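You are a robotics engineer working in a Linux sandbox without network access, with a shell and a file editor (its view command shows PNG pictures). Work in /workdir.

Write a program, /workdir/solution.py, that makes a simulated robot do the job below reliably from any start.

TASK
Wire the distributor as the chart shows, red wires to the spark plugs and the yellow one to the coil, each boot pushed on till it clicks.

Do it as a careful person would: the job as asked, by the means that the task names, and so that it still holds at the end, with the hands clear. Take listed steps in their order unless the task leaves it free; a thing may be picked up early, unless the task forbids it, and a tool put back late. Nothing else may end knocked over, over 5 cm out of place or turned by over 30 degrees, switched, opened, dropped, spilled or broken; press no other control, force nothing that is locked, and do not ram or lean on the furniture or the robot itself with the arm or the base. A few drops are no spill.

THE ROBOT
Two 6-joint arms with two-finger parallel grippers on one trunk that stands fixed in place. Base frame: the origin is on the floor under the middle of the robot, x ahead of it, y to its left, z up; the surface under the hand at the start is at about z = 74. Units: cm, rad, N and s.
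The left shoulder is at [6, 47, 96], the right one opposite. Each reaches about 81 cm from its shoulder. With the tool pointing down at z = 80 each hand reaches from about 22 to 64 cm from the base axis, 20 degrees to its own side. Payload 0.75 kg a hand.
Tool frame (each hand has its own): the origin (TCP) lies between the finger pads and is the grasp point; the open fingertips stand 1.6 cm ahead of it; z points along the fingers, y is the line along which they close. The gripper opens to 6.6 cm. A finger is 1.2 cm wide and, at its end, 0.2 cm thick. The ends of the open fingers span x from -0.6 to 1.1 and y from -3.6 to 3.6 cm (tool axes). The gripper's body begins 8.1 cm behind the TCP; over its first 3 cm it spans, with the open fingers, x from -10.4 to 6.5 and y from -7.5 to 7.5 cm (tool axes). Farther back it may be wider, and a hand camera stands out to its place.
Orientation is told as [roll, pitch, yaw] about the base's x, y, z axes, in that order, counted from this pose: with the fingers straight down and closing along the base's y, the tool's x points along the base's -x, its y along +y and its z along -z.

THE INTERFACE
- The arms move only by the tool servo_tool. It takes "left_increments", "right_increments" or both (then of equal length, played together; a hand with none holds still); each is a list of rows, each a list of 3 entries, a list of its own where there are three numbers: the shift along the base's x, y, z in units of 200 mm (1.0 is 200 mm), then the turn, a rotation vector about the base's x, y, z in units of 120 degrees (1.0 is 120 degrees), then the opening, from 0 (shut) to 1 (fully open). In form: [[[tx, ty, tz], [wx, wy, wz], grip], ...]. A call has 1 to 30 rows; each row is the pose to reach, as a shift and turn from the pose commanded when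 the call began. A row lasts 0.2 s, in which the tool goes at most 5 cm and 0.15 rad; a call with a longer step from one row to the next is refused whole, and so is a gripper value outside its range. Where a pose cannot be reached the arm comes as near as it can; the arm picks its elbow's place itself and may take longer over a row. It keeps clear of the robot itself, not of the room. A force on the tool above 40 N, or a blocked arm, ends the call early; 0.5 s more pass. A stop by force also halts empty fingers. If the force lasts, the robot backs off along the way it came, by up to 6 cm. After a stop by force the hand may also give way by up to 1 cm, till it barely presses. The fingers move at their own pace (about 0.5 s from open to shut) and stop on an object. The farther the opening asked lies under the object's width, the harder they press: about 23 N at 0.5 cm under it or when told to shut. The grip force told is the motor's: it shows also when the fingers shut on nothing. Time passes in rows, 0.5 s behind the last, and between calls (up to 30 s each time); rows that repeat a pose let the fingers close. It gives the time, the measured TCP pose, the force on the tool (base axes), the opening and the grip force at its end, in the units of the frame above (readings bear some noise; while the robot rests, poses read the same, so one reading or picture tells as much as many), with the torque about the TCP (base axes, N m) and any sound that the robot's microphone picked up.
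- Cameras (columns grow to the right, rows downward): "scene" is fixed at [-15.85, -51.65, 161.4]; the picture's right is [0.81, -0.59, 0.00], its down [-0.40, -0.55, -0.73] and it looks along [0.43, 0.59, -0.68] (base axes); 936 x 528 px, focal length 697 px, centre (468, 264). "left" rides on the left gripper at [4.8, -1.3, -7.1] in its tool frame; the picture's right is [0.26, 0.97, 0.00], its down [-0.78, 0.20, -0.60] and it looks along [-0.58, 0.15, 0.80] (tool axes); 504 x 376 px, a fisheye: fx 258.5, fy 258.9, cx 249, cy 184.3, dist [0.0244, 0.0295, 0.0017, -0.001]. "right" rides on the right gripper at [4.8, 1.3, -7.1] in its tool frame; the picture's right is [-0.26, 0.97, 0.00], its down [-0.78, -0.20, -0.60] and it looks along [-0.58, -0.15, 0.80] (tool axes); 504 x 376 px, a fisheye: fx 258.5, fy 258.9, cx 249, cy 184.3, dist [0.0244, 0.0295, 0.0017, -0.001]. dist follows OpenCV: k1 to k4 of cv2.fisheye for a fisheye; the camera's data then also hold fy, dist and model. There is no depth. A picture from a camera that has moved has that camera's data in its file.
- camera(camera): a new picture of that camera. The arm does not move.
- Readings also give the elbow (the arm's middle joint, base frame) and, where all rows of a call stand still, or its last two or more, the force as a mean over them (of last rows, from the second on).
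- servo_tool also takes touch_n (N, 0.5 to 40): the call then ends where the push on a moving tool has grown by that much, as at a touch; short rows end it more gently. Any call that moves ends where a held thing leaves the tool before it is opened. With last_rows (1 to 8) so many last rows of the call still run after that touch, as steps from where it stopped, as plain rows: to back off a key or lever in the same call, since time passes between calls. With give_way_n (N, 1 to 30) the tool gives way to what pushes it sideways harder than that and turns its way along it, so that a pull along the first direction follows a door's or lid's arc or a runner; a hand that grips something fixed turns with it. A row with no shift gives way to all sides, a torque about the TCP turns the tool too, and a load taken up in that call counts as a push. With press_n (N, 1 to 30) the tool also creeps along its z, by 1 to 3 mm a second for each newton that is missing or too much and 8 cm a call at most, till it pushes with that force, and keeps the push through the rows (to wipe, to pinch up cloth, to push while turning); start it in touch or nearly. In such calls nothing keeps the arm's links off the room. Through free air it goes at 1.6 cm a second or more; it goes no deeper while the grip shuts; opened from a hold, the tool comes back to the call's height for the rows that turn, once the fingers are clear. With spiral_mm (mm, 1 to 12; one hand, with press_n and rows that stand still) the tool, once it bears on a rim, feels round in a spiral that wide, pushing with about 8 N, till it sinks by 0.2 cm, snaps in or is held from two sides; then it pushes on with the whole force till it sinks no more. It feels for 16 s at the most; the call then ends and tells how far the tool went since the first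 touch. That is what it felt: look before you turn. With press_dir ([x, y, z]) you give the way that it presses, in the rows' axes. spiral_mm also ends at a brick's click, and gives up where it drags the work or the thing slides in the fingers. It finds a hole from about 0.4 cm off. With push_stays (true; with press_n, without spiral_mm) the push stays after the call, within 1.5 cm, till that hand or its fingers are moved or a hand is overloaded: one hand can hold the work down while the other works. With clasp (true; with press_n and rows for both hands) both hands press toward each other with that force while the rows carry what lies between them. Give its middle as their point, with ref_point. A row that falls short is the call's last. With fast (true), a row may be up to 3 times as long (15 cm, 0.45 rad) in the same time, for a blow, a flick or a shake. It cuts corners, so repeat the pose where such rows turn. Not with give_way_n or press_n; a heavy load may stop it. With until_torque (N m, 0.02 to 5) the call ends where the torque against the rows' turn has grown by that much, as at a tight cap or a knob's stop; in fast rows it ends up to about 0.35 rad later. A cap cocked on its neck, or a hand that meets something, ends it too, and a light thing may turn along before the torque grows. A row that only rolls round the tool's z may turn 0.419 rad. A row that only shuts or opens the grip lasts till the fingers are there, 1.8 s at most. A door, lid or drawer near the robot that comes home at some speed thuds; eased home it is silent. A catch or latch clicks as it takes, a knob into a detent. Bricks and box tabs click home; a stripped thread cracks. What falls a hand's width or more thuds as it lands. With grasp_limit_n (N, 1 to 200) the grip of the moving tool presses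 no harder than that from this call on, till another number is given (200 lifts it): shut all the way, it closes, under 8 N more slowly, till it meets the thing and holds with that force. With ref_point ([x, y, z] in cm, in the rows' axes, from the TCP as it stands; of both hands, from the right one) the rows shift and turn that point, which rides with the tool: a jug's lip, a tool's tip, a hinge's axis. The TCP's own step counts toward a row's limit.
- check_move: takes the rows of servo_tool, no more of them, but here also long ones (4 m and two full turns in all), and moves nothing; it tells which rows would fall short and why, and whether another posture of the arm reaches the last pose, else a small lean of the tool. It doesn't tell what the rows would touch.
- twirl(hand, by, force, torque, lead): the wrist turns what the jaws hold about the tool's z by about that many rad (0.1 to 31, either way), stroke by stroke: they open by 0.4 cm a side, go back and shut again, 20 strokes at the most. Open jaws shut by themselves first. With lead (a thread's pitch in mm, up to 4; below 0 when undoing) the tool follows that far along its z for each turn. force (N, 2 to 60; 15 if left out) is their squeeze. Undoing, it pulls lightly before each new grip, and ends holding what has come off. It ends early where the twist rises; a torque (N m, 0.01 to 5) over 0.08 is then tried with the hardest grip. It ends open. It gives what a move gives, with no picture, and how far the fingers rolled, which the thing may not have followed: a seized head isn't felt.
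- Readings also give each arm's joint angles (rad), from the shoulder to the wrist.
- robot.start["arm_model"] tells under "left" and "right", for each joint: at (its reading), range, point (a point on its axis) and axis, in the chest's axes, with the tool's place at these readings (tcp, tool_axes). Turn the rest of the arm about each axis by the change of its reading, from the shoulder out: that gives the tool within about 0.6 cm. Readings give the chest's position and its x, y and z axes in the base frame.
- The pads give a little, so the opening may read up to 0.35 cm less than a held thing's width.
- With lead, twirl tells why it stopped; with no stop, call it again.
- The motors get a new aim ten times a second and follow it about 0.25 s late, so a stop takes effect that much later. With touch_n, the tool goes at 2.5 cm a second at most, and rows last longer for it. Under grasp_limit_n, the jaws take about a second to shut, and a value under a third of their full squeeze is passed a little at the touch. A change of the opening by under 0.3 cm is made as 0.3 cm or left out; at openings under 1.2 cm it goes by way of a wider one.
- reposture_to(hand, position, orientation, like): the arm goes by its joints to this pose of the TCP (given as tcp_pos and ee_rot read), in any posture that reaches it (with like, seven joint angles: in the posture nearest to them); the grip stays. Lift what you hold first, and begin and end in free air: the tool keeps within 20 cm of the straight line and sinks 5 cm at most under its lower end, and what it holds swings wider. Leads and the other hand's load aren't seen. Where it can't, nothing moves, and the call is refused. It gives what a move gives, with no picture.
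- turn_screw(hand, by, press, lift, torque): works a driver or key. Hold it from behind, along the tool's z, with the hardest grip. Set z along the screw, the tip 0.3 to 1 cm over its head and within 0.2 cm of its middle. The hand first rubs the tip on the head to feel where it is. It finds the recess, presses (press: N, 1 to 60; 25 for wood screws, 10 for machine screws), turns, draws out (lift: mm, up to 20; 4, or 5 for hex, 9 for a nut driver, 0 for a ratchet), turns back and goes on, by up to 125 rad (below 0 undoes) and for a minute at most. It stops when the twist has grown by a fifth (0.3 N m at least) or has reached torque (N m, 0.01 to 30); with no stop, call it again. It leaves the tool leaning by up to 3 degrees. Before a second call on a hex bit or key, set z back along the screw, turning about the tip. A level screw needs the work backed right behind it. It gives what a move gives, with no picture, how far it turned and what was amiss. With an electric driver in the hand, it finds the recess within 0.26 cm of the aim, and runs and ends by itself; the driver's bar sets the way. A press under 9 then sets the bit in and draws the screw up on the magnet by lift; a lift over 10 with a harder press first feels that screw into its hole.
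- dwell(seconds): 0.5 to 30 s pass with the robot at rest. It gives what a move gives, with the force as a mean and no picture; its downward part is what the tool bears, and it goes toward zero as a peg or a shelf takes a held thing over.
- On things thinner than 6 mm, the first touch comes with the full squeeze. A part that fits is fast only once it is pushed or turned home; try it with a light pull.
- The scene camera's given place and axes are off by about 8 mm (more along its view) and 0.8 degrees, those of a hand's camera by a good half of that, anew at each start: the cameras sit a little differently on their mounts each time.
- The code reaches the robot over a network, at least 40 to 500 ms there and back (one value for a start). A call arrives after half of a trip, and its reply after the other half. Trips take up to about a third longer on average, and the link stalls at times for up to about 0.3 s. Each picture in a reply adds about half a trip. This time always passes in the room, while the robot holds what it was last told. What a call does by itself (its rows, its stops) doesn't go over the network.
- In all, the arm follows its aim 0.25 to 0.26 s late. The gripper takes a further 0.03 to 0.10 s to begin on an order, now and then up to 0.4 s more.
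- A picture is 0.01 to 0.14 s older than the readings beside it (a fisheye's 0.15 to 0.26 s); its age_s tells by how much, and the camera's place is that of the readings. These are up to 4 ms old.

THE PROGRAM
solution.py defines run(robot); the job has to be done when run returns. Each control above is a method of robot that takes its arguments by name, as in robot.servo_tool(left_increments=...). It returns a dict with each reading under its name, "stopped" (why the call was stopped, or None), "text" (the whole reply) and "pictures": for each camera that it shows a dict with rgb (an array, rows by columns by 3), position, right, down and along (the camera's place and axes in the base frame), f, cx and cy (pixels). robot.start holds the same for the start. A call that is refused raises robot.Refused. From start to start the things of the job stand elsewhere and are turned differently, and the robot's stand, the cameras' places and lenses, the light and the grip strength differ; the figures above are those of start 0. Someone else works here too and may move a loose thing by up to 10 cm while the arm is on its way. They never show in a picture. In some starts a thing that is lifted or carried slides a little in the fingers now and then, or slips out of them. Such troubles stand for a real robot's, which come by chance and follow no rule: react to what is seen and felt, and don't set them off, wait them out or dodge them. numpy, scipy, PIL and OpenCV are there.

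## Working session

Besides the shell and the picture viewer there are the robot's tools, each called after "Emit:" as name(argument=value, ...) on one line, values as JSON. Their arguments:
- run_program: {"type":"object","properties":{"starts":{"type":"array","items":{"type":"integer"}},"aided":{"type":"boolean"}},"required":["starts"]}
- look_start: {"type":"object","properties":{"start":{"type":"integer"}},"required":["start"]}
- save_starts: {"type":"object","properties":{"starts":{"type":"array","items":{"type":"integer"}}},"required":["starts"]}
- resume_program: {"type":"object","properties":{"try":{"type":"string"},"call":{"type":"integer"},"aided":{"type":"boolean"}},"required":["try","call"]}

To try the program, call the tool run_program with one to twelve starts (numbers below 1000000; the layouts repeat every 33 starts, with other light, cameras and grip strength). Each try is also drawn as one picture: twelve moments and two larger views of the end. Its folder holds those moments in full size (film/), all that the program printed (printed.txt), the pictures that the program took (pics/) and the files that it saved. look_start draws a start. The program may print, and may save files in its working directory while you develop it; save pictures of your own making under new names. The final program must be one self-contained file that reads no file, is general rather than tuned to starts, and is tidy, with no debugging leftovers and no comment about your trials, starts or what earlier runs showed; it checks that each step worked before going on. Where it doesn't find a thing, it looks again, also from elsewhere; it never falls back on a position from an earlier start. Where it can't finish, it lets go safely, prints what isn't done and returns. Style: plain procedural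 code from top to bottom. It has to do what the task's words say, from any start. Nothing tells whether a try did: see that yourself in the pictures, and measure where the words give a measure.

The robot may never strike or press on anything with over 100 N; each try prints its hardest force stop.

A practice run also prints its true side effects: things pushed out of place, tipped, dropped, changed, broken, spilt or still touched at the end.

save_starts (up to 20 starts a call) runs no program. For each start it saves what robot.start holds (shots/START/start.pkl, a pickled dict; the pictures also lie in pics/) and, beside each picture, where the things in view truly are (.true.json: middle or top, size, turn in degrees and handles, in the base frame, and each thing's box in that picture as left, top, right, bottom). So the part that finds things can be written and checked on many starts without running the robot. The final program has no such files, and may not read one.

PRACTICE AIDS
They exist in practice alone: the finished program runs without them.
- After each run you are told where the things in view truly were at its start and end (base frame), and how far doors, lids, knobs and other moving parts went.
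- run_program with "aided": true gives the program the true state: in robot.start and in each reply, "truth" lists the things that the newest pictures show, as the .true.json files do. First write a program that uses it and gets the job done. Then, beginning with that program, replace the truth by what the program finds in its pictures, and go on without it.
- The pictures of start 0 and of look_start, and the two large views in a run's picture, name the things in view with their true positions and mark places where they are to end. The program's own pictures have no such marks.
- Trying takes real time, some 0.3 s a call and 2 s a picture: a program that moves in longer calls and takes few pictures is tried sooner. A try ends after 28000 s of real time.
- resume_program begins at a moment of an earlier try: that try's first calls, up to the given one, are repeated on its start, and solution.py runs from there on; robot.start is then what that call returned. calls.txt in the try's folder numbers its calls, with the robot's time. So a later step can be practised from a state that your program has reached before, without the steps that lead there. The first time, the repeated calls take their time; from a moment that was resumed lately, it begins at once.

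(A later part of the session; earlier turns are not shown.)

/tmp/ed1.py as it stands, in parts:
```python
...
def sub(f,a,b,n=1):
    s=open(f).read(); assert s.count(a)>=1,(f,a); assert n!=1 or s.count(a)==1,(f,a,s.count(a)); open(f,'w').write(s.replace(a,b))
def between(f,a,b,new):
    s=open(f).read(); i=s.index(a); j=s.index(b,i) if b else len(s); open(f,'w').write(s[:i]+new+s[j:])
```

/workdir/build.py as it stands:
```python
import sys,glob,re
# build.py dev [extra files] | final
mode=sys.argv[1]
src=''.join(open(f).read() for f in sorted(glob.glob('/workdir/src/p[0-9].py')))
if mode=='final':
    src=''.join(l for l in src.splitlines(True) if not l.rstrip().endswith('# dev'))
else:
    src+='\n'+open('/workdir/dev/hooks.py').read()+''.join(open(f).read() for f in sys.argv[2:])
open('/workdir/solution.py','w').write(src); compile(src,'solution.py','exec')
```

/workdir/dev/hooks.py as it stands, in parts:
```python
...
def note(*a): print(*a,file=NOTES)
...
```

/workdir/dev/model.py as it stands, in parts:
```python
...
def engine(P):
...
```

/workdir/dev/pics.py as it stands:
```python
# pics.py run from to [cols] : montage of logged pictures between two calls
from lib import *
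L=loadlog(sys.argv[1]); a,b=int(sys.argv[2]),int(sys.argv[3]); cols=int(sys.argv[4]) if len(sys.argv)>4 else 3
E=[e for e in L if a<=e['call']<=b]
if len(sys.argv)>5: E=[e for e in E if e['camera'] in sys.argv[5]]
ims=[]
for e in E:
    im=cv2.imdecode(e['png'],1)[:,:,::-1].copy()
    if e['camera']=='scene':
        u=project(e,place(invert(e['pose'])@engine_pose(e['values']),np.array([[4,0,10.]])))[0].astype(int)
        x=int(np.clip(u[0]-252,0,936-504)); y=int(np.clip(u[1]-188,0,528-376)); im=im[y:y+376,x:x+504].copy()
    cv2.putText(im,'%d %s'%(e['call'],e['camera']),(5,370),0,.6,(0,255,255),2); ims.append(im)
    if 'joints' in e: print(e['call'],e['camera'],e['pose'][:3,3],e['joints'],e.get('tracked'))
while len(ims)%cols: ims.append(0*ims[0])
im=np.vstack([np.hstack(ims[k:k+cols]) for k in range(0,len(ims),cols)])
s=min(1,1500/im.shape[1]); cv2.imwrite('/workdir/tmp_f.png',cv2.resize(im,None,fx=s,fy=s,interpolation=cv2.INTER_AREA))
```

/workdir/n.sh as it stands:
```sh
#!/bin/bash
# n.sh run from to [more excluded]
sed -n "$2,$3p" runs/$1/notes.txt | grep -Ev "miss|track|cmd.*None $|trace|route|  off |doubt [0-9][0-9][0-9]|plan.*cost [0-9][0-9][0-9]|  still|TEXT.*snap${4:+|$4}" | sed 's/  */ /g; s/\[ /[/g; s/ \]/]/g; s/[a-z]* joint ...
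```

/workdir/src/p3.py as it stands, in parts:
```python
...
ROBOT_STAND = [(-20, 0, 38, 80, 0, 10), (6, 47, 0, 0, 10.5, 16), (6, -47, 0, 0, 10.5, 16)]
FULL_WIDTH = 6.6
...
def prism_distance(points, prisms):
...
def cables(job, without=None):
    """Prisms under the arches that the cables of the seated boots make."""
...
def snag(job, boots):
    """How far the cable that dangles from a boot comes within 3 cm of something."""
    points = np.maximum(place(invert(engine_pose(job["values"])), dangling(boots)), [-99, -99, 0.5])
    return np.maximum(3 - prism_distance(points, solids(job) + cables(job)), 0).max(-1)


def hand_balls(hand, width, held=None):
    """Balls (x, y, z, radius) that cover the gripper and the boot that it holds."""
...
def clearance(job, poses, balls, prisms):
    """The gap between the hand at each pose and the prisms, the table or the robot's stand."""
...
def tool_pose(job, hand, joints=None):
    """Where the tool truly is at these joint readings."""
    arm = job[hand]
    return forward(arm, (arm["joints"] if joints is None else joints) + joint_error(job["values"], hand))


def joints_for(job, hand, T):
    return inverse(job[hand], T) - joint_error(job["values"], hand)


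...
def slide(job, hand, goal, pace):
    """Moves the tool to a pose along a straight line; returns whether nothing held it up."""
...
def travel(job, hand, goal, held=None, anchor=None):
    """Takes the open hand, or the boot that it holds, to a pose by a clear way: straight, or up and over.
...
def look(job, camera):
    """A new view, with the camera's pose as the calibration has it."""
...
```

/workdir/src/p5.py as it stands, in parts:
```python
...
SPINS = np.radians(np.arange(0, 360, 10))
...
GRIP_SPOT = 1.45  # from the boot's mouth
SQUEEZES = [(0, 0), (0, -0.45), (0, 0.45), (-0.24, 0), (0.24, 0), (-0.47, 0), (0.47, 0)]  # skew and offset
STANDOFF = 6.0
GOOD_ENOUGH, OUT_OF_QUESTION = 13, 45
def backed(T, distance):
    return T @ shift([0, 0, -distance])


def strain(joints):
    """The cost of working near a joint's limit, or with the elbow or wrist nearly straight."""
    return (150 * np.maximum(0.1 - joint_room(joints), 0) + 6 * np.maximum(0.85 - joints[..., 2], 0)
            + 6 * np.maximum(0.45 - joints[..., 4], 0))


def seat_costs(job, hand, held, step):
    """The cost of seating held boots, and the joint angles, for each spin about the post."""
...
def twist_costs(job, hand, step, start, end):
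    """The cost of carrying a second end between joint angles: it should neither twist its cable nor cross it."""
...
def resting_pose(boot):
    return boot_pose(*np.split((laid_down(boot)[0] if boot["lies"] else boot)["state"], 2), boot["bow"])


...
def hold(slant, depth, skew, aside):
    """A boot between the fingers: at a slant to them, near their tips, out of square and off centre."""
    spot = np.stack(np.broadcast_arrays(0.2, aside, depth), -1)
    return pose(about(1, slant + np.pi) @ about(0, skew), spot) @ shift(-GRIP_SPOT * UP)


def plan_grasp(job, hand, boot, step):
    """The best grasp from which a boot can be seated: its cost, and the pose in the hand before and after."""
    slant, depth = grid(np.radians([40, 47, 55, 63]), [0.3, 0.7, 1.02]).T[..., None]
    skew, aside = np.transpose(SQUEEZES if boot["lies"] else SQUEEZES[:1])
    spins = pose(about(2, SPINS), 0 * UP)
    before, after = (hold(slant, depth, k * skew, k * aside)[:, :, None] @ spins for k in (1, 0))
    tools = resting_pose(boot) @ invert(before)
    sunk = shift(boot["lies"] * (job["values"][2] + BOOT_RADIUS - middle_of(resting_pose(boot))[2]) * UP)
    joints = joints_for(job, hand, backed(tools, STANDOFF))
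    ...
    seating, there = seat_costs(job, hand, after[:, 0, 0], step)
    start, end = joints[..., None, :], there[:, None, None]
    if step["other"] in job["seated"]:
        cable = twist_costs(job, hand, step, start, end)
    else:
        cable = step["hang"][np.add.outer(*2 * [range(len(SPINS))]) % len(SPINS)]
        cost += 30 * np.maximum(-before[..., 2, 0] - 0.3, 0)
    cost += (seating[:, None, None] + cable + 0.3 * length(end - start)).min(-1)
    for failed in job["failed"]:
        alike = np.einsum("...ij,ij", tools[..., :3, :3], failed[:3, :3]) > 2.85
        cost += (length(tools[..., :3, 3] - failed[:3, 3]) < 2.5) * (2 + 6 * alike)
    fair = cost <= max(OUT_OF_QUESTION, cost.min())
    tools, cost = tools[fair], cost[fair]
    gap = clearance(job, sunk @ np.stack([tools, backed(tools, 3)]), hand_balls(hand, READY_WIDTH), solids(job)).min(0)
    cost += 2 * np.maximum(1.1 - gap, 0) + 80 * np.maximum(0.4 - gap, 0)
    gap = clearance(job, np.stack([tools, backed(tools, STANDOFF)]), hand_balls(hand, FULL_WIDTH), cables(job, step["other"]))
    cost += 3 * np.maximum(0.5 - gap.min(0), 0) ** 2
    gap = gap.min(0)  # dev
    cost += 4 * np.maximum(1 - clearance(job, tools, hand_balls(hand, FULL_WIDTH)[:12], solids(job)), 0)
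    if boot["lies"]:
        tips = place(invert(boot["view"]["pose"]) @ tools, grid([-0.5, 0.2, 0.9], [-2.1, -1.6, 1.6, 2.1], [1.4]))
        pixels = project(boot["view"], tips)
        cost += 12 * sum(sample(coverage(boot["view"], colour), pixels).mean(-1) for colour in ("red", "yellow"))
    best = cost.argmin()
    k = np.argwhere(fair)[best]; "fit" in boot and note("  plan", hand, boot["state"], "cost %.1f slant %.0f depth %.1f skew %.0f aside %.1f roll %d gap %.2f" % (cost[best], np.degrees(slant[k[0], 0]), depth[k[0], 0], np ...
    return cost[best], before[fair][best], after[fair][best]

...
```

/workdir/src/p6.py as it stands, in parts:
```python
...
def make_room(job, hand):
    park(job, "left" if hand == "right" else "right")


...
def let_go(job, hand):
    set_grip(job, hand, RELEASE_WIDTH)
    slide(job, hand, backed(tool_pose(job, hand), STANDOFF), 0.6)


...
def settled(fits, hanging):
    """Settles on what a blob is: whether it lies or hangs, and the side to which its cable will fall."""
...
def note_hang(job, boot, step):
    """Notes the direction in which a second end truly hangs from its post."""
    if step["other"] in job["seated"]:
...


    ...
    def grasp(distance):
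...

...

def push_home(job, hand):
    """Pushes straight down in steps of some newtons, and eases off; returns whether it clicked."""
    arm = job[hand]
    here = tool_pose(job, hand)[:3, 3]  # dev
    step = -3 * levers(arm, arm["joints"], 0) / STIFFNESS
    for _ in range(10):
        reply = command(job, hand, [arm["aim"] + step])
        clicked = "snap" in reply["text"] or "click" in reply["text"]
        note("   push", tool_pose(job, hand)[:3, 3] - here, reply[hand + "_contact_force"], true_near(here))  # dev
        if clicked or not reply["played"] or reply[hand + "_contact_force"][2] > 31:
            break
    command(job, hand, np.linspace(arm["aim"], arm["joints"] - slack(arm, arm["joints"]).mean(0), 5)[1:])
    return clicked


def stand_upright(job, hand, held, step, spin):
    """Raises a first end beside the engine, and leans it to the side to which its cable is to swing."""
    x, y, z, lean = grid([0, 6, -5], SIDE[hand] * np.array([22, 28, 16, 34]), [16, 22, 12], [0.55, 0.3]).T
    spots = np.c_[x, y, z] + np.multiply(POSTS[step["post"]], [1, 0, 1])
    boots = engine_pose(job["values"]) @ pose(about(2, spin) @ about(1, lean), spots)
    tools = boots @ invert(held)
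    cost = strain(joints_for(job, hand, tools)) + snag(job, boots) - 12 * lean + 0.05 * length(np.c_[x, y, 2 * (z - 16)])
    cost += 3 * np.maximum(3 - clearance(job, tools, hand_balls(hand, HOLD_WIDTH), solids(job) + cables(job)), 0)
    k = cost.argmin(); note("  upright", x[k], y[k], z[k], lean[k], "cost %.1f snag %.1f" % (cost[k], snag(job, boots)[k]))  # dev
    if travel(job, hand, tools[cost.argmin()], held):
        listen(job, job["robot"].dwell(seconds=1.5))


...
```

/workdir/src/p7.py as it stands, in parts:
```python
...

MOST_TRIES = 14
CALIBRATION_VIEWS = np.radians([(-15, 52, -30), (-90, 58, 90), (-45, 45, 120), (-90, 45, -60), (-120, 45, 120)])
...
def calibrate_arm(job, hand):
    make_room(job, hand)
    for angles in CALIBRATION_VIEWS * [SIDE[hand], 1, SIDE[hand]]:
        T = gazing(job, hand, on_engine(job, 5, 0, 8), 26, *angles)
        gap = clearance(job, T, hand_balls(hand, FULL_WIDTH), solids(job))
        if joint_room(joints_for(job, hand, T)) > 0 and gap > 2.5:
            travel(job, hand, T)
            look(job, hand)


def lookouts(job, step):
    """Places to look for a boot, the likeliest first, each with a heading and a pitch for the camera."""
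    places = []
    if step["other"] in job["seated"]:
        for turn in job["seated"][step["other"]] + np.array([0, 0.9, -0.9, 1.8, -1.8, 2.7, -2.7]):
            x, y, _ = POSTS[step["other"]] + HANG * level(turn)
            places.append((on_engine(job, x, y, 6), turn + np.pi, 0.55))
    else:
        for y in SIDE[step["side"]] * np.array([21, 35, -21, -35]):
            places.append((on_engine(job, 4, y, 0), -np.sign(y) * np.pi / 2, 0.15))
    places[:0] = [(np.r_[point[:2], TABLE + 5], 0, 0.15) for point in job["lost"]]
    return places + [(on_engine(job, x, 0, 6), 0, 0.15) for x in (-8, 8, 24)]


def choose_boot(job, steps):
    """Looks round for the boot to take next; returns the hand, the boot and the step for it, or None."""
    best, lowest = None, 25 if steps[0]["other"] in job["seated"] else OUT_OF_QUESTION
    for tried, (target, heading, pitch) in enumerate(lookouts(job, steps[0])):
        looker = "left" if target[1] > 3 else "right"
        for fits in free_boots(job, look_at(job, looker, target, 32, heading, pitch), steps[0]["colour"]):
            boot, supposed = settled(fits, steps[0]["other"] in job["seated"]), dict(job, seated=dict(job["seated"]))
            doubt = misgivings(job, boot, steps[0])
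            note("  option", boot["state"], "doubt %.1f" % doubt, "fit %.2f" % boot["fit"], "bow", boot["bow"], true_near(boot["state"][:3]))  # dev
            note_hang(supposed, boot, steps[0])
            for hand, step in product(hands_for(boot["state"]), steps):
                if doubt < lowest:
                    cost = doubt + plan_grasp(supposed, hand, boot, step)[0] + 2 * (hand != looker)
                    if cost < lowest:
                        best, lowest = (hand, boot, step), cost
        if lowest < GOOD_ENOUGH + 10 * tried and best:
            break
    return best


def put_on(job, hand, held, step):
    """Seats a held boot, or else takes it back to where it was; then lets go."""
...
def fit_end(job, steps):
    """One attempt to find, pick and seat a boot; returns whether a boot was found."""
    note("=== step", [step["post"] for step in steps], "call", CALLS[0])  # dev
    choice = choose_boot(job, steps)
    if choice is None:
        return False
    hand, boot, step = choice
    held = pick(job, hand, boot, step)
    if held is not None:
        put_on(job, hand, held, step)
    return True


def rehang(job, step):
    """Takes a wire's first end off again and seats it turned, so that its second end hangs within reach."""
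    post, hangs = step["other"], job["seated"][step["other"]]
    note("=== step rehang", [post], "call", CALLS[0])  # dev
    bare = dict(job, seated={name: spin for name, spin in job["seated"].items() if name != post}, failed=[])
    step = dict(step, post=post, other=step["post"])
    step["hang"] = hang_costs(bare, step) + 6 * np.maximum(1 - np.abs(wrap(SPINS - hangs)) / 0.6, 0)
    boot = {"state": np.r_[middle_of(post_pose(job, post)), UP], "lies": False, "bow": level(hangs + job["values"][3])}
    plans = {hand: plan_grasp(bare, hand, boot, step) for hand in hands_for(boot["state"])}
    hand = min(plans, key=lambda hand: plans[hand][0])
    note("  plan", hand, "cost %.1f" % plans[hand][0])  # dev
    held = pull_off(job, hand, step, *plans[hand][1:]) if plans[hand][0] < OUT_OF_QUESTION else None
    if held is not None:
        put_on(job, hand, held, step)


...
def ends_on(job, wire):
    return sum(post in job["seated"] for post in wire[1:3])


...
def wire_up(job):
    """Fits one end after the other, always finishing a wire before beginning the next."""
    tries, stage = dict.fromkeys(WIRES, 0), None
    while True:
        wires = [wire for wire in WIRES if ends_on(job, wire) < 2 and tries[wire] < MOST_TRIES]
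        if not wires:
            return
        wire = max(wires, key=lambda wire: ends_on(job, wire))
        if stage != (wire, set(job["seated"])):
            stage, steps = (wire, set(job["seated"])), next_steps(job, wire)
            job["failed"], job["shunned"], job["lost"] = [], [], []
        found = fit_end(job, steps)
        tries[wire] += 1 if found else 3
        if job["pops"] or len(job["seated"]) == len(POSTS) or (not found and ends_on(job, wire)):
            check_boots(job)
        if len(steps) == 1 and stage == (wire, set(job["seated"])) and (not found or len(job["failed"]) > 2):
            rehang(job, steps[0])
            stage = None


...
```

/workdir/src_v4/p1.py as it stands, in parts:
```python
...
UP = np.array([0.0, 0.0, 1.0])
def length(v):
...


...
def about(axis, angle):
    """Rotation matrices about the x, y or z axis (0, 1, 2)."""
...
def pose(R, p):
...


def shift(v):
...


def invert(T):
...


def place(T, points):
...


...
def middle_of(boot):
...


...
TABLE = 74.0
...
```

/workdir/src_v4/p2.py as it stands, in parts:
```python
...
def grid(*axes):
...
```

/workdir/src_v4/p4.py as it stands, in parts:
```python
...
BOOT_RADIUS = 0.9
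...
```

```bash
cd /workdir; cat > /tmp/e5.py <<'EOF'
exec(open('/tmp/ed1.py').read())
p='src/p5.py'
sub(p,'''    """A boot between the fingers: at a slant to them, near their tips, out of square and off centre."""
    spot = np.stack(np.broadcast_arrays(0.2, aside, depth), -1)
    return pose(about(1, slant + np.pi) @ about(0, skew), spot) @ shift(-GRIP_SPOT * UP)
''','''    """A boot between the fingers: at a slant to them, near their tips, out of square and off centre.

    A boot that is gripped out of square slides toward its mouth, so the grip begins nearer to that.
    """
    spot = np.stack(np.broadcast_arrays(0.2, aside, depth), -1)
    return pose(about(1, slant + np.pi) @ about(0, skew), spot) @ shift(np.outer(2.9 * skew ** 2 - GRIP_SPOT, UP))
''')
between(p,'def plan_grasp','    for failed in job','''def sequel_costs(job, hand, step, held, joints):
    """The cost of what follows each grasp: seating the boot with its cable on the right side."""
    seating, there = seat_costs(job, hand, held, step)
    start, end = joints[..., None, :], there[:, None, None]
    if step["other"] in job["seated"]:
        cable = twist_costs(job, hand, step, start, end)
    else:
        cable = step["hang"][np.add.outer(*2 * [range(len(SPINS))]) % len(SPINS)]
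    return (seating[:, None, None] + cable + 0.3 * length(end - start)).min(-1)


def plan_grasp(job, hand, boot, step):
    """The best grasp of a boot for a step: its cost, and the boot's pose in the hand before and after gripping.

    A step without a post only moves the boot away from the engine.
    """
    slants = [40, 47, 55, 63] if step["post"] else [55, 70, 85, 100]
    slant, depth = grid(np.radians(slants), [0.3, 0.7, 1.02]).T[..., None]
    skew, aside = np.transpose(SQUEEZES if boot["lies"] else SQUEEZES[:1])
    spins = pose(about(2, SPINS), 0 * UP)
    before, after = (hold(slant, depth, k * skew, k * aside)[:, :, None] @ spins for k in (1, 0))
    tools = resting_pose(boot) @ invert(before)
    sunk = shift(boot["lies"] * (job["values"][2] + BOOT_RADIUS - middle_of(resting_pose(boot))[2]) * UP)
    joints = joints_for(job, hand, backed(tools, STANDOFF))
    cost = strain(joints) + strain(joints_for(job, hand, tools)) + 0.1 * length(joints - job[hand]["joints"])
    cost += (depth + 3 * np.abs(slant - 0.85) + 6 * np.abs(skew) + 8 * np.abs(aside))[..., None]
    if step["post"]:
        cost += sequel_costs(job, hand, step, after[:, 0, 0], joints)
    else:
        cost += 20 + 10 * max(abs(boot["state"][1] - job["values"][1]) - 25, 0) + 100 * (not boot["lies"])
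    if step["other"] not in job["seated"]:
        cost += 30 * np.maximum(-before[..., 2, 0] - 0.3, 0) * (not boot["lies"])
''')
sub(p,'''    gap = clearance(job, np.stack([tools, backed(tools, STANDOFF)]), hand_balls(hand, FULL_WIDTH), cables(job, step["other"]))
    cost += 3 * np.maximum(0.5 - gap.min(0), 0) ** 2
    gap = gap.min(0)  # dev
''','''    way_in, arches = np.stack([tools, backed(tools, STANDOFF)]), cables(job, step["other"])
    cost += 3 * np.maximum(0.5 - clearance(job, way_in, hand_balls(hand, FULL_WIDTH), arches).min(0), 0) ** 2
''')
p='src/p6.py'
sub(p,'''    make_room(job, hand)
    if cost.min() < OUT''','''    sights = target + np.linspace(0.1, 0.8, 8)[:, None] * (place(tools, job[hand]["mount"][None, :3, 3]) - target)
    cost += 2 * np.maximum(3 - prism_distance(sights - TABLE * UP, ROBOT_STAND), 0).max(-1)
    make_room(job, hand)
    if cost.min() < OUT''')
sub(p,'np.array([22, 28, 16, 34]), [16, 22, 12], [0.55, 0.3]).T','np.array([30, 36, 23, 16]), [16, 22, 12], [0.55, 0.3]).T')
sub(p,'''    cost = strain(joints_for(job, hand, tools)) + snag(job, boots) - 12 * lean + 0.05 * length(np.c_[x, y, 2 * (z - 16)])
''','''    cost = strain(joints_for(job, hand, tools)) + snag(job, boots) - 10 * lean
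    cost += 0.05 * np.abs(x) + 0.3 * np.abs(np.abs(y) - 32) + 0.1 * np.abs(z - 16)
''')
sub(p,'''    make_room(job, hand)
    if not travel(job, hand, grasp(STANDOFF)):''','''    make_room(job, hand)
    job["failed"].append(grasp(0))
    if not travel(job, hand, grasp(STANDOFF)):''')
sub(p,'''def push_home(''','''def pull_clear(job, hand):
    """Lays a boot that was just gripped down again, a little farther from the engine."""
    here = tool_pose(job, hand)
    out = 4 * np.sign(here[1, 3] - job["values"][1])
    for y, z in ((0.3 * out, 1.5), (out, 1.5), (out, 0.1)):
        slide(job, hand, shift([0, y, z]) @ here, 0.5)


def push_home(''')
p='src/p7.py'
sub(p,'np.array([0, 0.9, -0.9, 1.8, -1.8, 2.7, -2.7])','np.array([0, 0.6, -0.6, 1.2, -1.2, 2, -2, 3])')
sub(p,'''    best, lowest = None, 25 if steps[0]["other"] in job["seated"] else OUT_OF_QUESTION
''','''    second = steps[0]["other"] in job["seated"]
    best, lowest = None, 25 if second else OUT_OF_QUESTION
    steps = steps if second else [*steps, dict(steps[0], post=None)]
''')
sub(p,'settled(fits, steps[0]["other"] in job["seated"])','settled(fits, second)')
sub(p,'''            note_hang(supposed, boot, steps[0])
''','''            note_hang(supposed, boot, steps[0])
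            if doubt < 10:
                note_hang(job, boot, steps[0])
''')
sub(p,'GOOD_ENOUGH + 10 * tried and best:','GOOD_ENOUGH + 16 * tried and best:')
sub(p,'''    if held is not None:
        put_on(job, hand, held, step)
    return True
''','''    if held is not None and step["post"]:
        put_on(job, hand, held, step)
    elif held is not None:
        pull_clear(job, hand)
        let_go(job, hand)
        note("=== result aside True")  # dev
        look(job, "scene")  # dev
    return True
''')
sub(p,'''if name != post}, failed=[])''','''if name != post})''')
sub(p,'''    hand = min(plans, key=lambda hand: plans[hand][0])
''','''    hand = min(plans, key=lambda hand: plans[hand][0] + 8 * (hand != step["side"]))
''')
sub(p,'''    if held is not None:
        put_on(job, hand, held, step)


def boot_shows''','''    if held is not None:
        job["failed"], job["shunned"] = [], []
        put_on(job, hand, held, step)


def boot_shows''')
sub(p,'''        if len(steps) == 1 and stage == (wire, set(job["seated"])) and (not found or len(job["failed"]) > 2):
            rehang(job, steps[0])
            stage = None
''','''        stuck = stage == (wire, set(job["seated"])) and (not found or len(job["failed"]) > 2)
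        if stuck and ends_on(job, wire) and tries[wire] < MOST_TRIES:
            rehang(job, steps[0])
''')
sub(p,'MOST_TRIES = 14','MOST_TRIES = 18')
EOF
python /tmp/e5.py; sed -n '/^def plan_grasp/,/^def hands_for/p' src/p5.py; ./rs.sh 023_start18 92 "[fit_end(job,next_steps(job,WIRES[1])) for k in range(3)]"
```

```text
def plan_grasp(job, hand, boot, step):
    """The best grasp of a boot for a step: its cost, and the boot's pose in the hand before and after gripping.

    A step without a post only moves the boot away from the engine.
    """
    slants = [40, 47, 55, 63] if step["post"] else [55, 70, 85, 100]
    slant, depth = grid(np.radians(slants), [0.3, 0.7, 1.02]).T[..., None]
    skew, aside = np.transpose(SQUEEZES if boot["lies"] else SQUEEZES[:1])
    spins = pose(about(2, SPINS), 0 * UP)
    before, after = (hold(slant, depth, k * skew, k * aside)[:, :, None] @ spins for k in (1, 0))
    tools = resting_pose(boot) @ invert(before)
    sunk = shift(boot["lies"] * (job["values"][2] + BOOT_RADIUS - middle_of(resting_pose(boot))[2]) * UP)
    joints = joints_for(job, hand, backed(tools, STANDOFF))
    cost = strain(joints) + strain(joints_for(job, hand, tools)) + 0.1 * length(joints - job[hand]["joints"])
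    cost += (depth + 3 * np.abs(slant - 0.85) + 6 * np.abs(skew) + 8 * np.abs(aside))[..., None]
    if step["post"]:
        cost += sequel_costs(job, hand, step, after[:, 0, 0], joints)
    else:
        cost += 20 + 10 * max(abs(boot["state"][1] - job["values"][1]) - 25, 0) + 100 * (not boot["lies"])
    if step["other"] not in job["seated"]:
        cost += 30 * np.maximum(-before[..., 2, 0] - 0.3, 0) * (not boot["lies"])
    for failed in job["failed"]:
        alike = np.einsum("...ij,ij", tools[..., :3, :3], failed[:3, :3]) > 2.85
        cost += (length(tools[..., :3, 3] - failed[:3, 3]) < 2.5) * (2 + 6 * alike)
    fair = cost <= max(OUT_OF_QUESTION, cost.min())
    tools, cost = tools[fair], cost[fair]
    gap = clearance(job, sunk @ np.stack([tools, backed(tools, 3)]), hand_balls(hand, READY_WIDTH), solids(job)).min(0)
    cost += 2 * np.maximum(1.1 - gap, 0) + 80 * np.maximum(0.4 - gap, 0)
    way_in, arches = np.stack([tools, backed(tools, STANDOFF)]), cables(job, step["other"])
    cost += 3 * np.maximum(0.5 - clearance(job, way_in, hand_balls(hand, FULL_WIDTH), arches).min(0), 0) ** 2
    cost += 4 * np.maximum(1 - clearance(job, tools, hand_balls(hand, FULL_WIDTH)[:12], solids(job)), 0)
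    if boot["lies"]:
        tips = place(invert(boot["view"]["pose"]) @ tools, grid([-0.5, 0.2, 0.9], [-2.1, -1.6, 1.6, 2.1], [1.4]))
        pixels = project(boot["view"], tips)
        cost += 12 * sum(sample(coverage(boot["view"], colour), pixels).mean(-1) for colour in ("red", "yellow"))
    best = cost.argmin()
    k = np.argwhere(fair)[best]; "fit" in boot and note("  plan", hand, boot["state"], "cost %.1f slant %.0f depth %.1f skew %.0f aside %.1f roll %d gap %.2f" % (cost[best], np.degrees(slant[k[0], 0]), depth[k[0], 0], np.degrees(skew[k[1]]), aside[k[1]], k[2] * 10, gap[best]))  # dev
    return cost[best], before[fair][best], after[fair][best]


def hands_for(point):
```

Emit:
resume_program(try="023_start18", call=92, aided=true)

```text
start 18: the program ran to its end; ended at 351 s after 81 calls; force stops 0; side effects: none; picture: runs/024_start18/film.png
truly, at the start (base frame, cm): red plug wire middle [34.5, 36.0, 74.4]; red boot middle [19.7, 33.7, 74.9], turned -90.0 degrees; red boot middle [49.5, 33.6, 74.9], turned -90.0 degrees; red plug wire middle [39.2, 39.8, 74.4]; red boot middle [24.3, 37.4, 74.9], turned -90.0 degrees; red boot middle [54.1, 37.4, 74.9], turned -90.0 degrees; red plug wire middle [40.1, 49.1, 74.4]; red boot middle [25.0, 49.3, 74.9], turned -100.0 degrees; red boot middle [54.3, 44.2, 74.9], turned -100.0 degrees; red plug wire middle [48.2, -10.1, 74.4]; red boot middle [33.3, -12.9, 74.9], turned -70.0 degrees; red boot middle [61.3, -2.7, 74.9], turned -70.0 degrees; yellow coil wire middle [35.5, -22.0, 74.4]; yellow boot middle [20.8, -18.3, 74.9], turned -95.0 degrees; yellow boot middle [50.5, -20.8, 74.9], turned -95.0 degrees; wiring chart middle [71.7, 38.6, 87.3], turned -97.0 degrees
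truly, at the end (base frame, cm): red plug wire middle [34.5, 36.0, 74.4]; red boot middle [19.6, 33.7, 74.9], turned -90.0 degrees; red boot middle [49.5, 33.6, 74.9], turned -90.0 degrees; red plug wire middle [39.0, 10.0, 94.5]; red boot middle [42.7, 6.0, 85.5], turned -56.0 degrees; red boot middle [34.1, 12.6, 86.9], turned 134.0 degrees; red plug wire middle [40.1, 49.1, 74.4]; red boot middle [25.0, 49.3, 74.9], turned -100.0 degrees; red boot middle [54.3, 44.2, 74.9], turned -100.0 degrees; red plug wire middle [38.1, 1.8, 94.3]; red boot middle [34.1, 7.4, 86.9], turned -56.0 degrees; red boot middle [42.7, -2.1, 85.5], turned 147.0 degrees; yellow coil wire middle [35.5, -22.1, 74.4]; yellow boot middle [20.8, -18.3, 74.9], turned -95.0 degrees; yellow boot middle [50.6, -21.1, 74.9], turned -95.0 degrees
```

```bash
cd /workdir; ./n.sh 024_start18 1 400 "push|over" | head -50; cd dev; python pics.py 024_start18 92 135 4 >/dev/null
```

```text
=== step ['tower 4', 'plug 4'] call 93
 option [33.02 -13.01 75.78 0.84 0.25 0.47] doubt 2.3 fit 0.97  TRUE [33.3, -12.9, 74.9] y-70 t90
 plan right [33.02 -13.01 75.78 0.84 0.25 0.47] cost 37.2 slant 55 depth 1.0 skew -27 roll 280 gap 0.14
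 plan right [33.02 -13.01 75.78 0.84 0.25 0.47] cost 49.1 slant 47 depth 1.0 skew -27 roll 280 gap 0.09
 plan right [33.02 -13.01 75.78 0.84 0.25 0.47] cost 27.7 slant 70 depth 1.0 skew -27 roll 290 gap 0.50
 option [33.24 -14.37 77.69 0.58 0.53 -0.62] doubt 18.9 fit 0.69  TRUE [33.3, -12.9, 74.9] y-70 t90
 plan right [33.24 -14.37 77.69 0.58 0.53 -0.62] cost 35.5 slant 55 depth 1.0 skew -27 roll 280 gap 0.15
 plan right [33.24 -14.37 77.69 0.58 0.53 -0.62] cost 66.2 slant 63 depth 1.0 skew -27 roll 280 gap 0.17
 plan right [33.24 -14.37 77.69 0.58 0.53 -0.62] cost 26.9 slant 100 depth 1.0 skew 14 roll 290 gap 0.53
 option [18.64 33.35 74.49 1. 0.01 0.] doubt 22.3 fit 0.98  TRUE [19.6, 33.7, 74.9] y-90 t90
 option [48.04 33.66 76.34 -0.97 0.03 0.23] doubt 22.4 fit 0.91  TRUE [49.5, 33.6, 74.9] y-90 t90
 plan left [48.04 33.66 76.34 -0.97 0.03 0.23] cost 19.3 slant 47 depth 1.0 skew -27 roll 290 gap 0.40
 plan left [48.04 33.66 76.34 -0.97 0.03 0.23] cost 33.4 slant 47 depth 1.0 skew -27 roll 290 gap 0.40
 plan left [48.04 33.66 76.34 -0.97 0.03 0.23] cost 34.8 slant 85 depth 1.0 skew -27 roll 280 gap 0.32
 option [54.32 44.61 73.53 -0.96 0.22 -0.17] doubt 23.5 fit 0.95  TRUE [54.3, 44.2, 74.9] y-100 t90
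 plan left [54.32 44.61 73.53 -0.96 0.22 -0.17] cost 22.6 slant 47 depth 1.0 skew -27 roll 290 gap 0.34
 plan left [54.32 44.61 73.53 -0.96 0.22 -0.17] cost 36.7 slant 47 depth 1.0 skew -27 roll 290 gap 0.34
 plan right [33.02 -13.01 75.78 0.84 0.25 0.47] cost 27.7 slant 70 depth 1.0 skew -27 roll 290 gap 0.50
 again [32.94 -12.96 75.15 0.87 0.32 0.38] surprise 1.4 fit 0.88 lying 7.9 TRUE [33.3, -12.9, 74.9] y-70 t90
 plan right [32.94 -12.96 75.15 0.87 0.32 0.38] cost 26.6 slant 70 depth 1.0 skew -27 roll 290 gap 0.47
 again [33.02 -12.93 75.05 0.89 0.34 0.18] surprise 4.2 fit 0.91 lying 3.4 TRUE [33.3, -12.9, 74.9] y-70 t90
 held mouth [0.52 -0.2 0.93] axis [-0.95 0.07 -0.31] fit 0.84 w 1.59 world [33.38 -13.57 75.09 1. -0.04 0.] TRUE [33.7, -13.5, 74.9] y-93 t89
=== step ['tower 4', 'plug 4'] call 111
 option [33.19 -14.01 76.15 0.84 0.01 0.54] doubt 2.4 fit 0.95  TRUE [33.5, -13.9, 74.9] y-87 t90
 plan right [33.19 -14.01 76.15 0.84 0.01 0.54] cost 19.8 slant 55 depth 1.0 skew -27 roll 290 gap 0.39
 plan right [33.19 -14.01 76.15 0.84 0.01 0.54] cost 26.7 slant 47 depth 1.0 skew -27 roll 290 gap 0.37
 plan right [33.19 -14.01 76.15 0.84 0.01 0.54] cost 28.2 slant 55 depth 1.0 skew -27 roll 290 gap 0.39
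 option [59.17 -5.1 74.88 -0.85 -0.52 0.05] doubt 1.5 fit 0.99  TRUE [59.7, -5.2, 74.9] y-59 t90
 plan right [59.17 -5.1 74.88 -0.85 -0.52 0.05] cost 99.5 slant 47 depth 1.0 aside 0.5 roll 110 gap -0.31
 option [33.2 -14.86 76.62 0.77 -0.25 0.58] doubt 2.5 fit 0.96  TRUE [33.5, -13.9, 74.9] y-87 t90
 plan right [33.2 -14.86 76.62 0.77 -0.25 0.58] cost 24.8 slant 47 depth 1.0 skew -14 roll 290 gap 0.33
 plan right [33.2 -14.86 76.62 0.77 -0.25 0.58] cost 30.1 slant 47 depth 1.0 skew -14 roll 290 gap 0.33
 plan right [33.2 -14.86 76.62 0.77 -0.25 0.58] cost 27.8 slant 100 depth 1.0 roll 290 gap 0.49
 plan right [33.19 -14.01 76.15 0.84 0.01 0.54] cost 19.8 slant 55 depth 1.0 skew -27 roll 290 gap 0.39
 again [33.16 -13.95 75.1 0.97 0.03 0.25] surprise 5.6 fit 0.95 lying 3.6 TRUE [33.5, -13.9, 74.9] y-87 t90
 plan right [33.16 -13.95 75.1 0.97 0.03 0.25] cost 20.2 slant 55 depth 1.0 skew -27 roll 290 gap 0.39
 again [33.2 -13.95 74.96 0.99 0.05 0.17] surprise 1.2 fit 0.95 lying 2.6 TRUE [33.5, -13.9, 74.9] y-87 t90
 held mouth [1.36 -0.21 1.89] axis [-0.79 0. -0.61] fit 0.85 w 1.63 world [32.34 -14.38 74.97 0.91 -0.4 0.06] TRUE [32.6, -14.3, 74.9] y-114 t89
 seat tower 4 spin 310 cost 12.5 [1.31 0.66 1.35 -1.05 0.85 1.61] cable 9.6
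 upright 0.0 -30.0 16.0 0.55 cost -4.6 snag 0.0
 held mouth [1.39 -0.22 1.86] axis [-0.79 0. -0.61] fit 0.88 w 1.63 world [33.32 7.38 90.99 0.01 0. 1.] TRUE [33.9, 7.5, 91.0] y-56 t4
 held mouth [1.42 -0.22 1.83] axis [-0.8 0. -0.6] fit 0.90 w 1.63 world [33.45 7.32 89.44 0. 0. 1.] TRUE [34.0, 7.5, 89.4] y-56 t3
 held mouth [1.42 -0.22 1.81] axis [-0.8 0. -0.6] fit 0.89 w 1.63 world [33.47 7.3 88.13 0.01 0. 1.] TRUE [34.0, 7.4, 88.1] y-56 t3
 cmd right 1 t 301.2 F [2.3, 5.6, 18.5] w 1.63 None snap
 held mouth [1.44 -0.22 1.81] axis [-0.8 0. -0.6] fit 0.88 w 1.63 world [33.57 7.29 86.93 -0.02 0.01 1.] TRUE [34.1, 7.4, 86.9] y-55 t2
=== result tower 4 True 
=== step ['plug 4'] call 142
 option [54.73 -4.54 80.66 -0.46 0.48 0.75] doubt 0.3 fit 0.99  TRUE [55.1, -6.0, 82.1] y169 t32
 plan right [54.73 -4.54 80.66 -0.46 0.48 0.75] cost 16.4 slant 63 depth 1.0 roll 20 gap 0.37
 option [54.76 -5.32 81.31 -0.45 0.35 0.82] doubt 0.0 fit 0.97  TRUE [55.1, -6.0, 82.1] y169 t32
```

```bash
cd /workdir; sed -i 's/np.outer(2.9 \* skew/np.outer(2.3 * skew/' src/p5.py; python build.py dev
```

```text
(no output)
```

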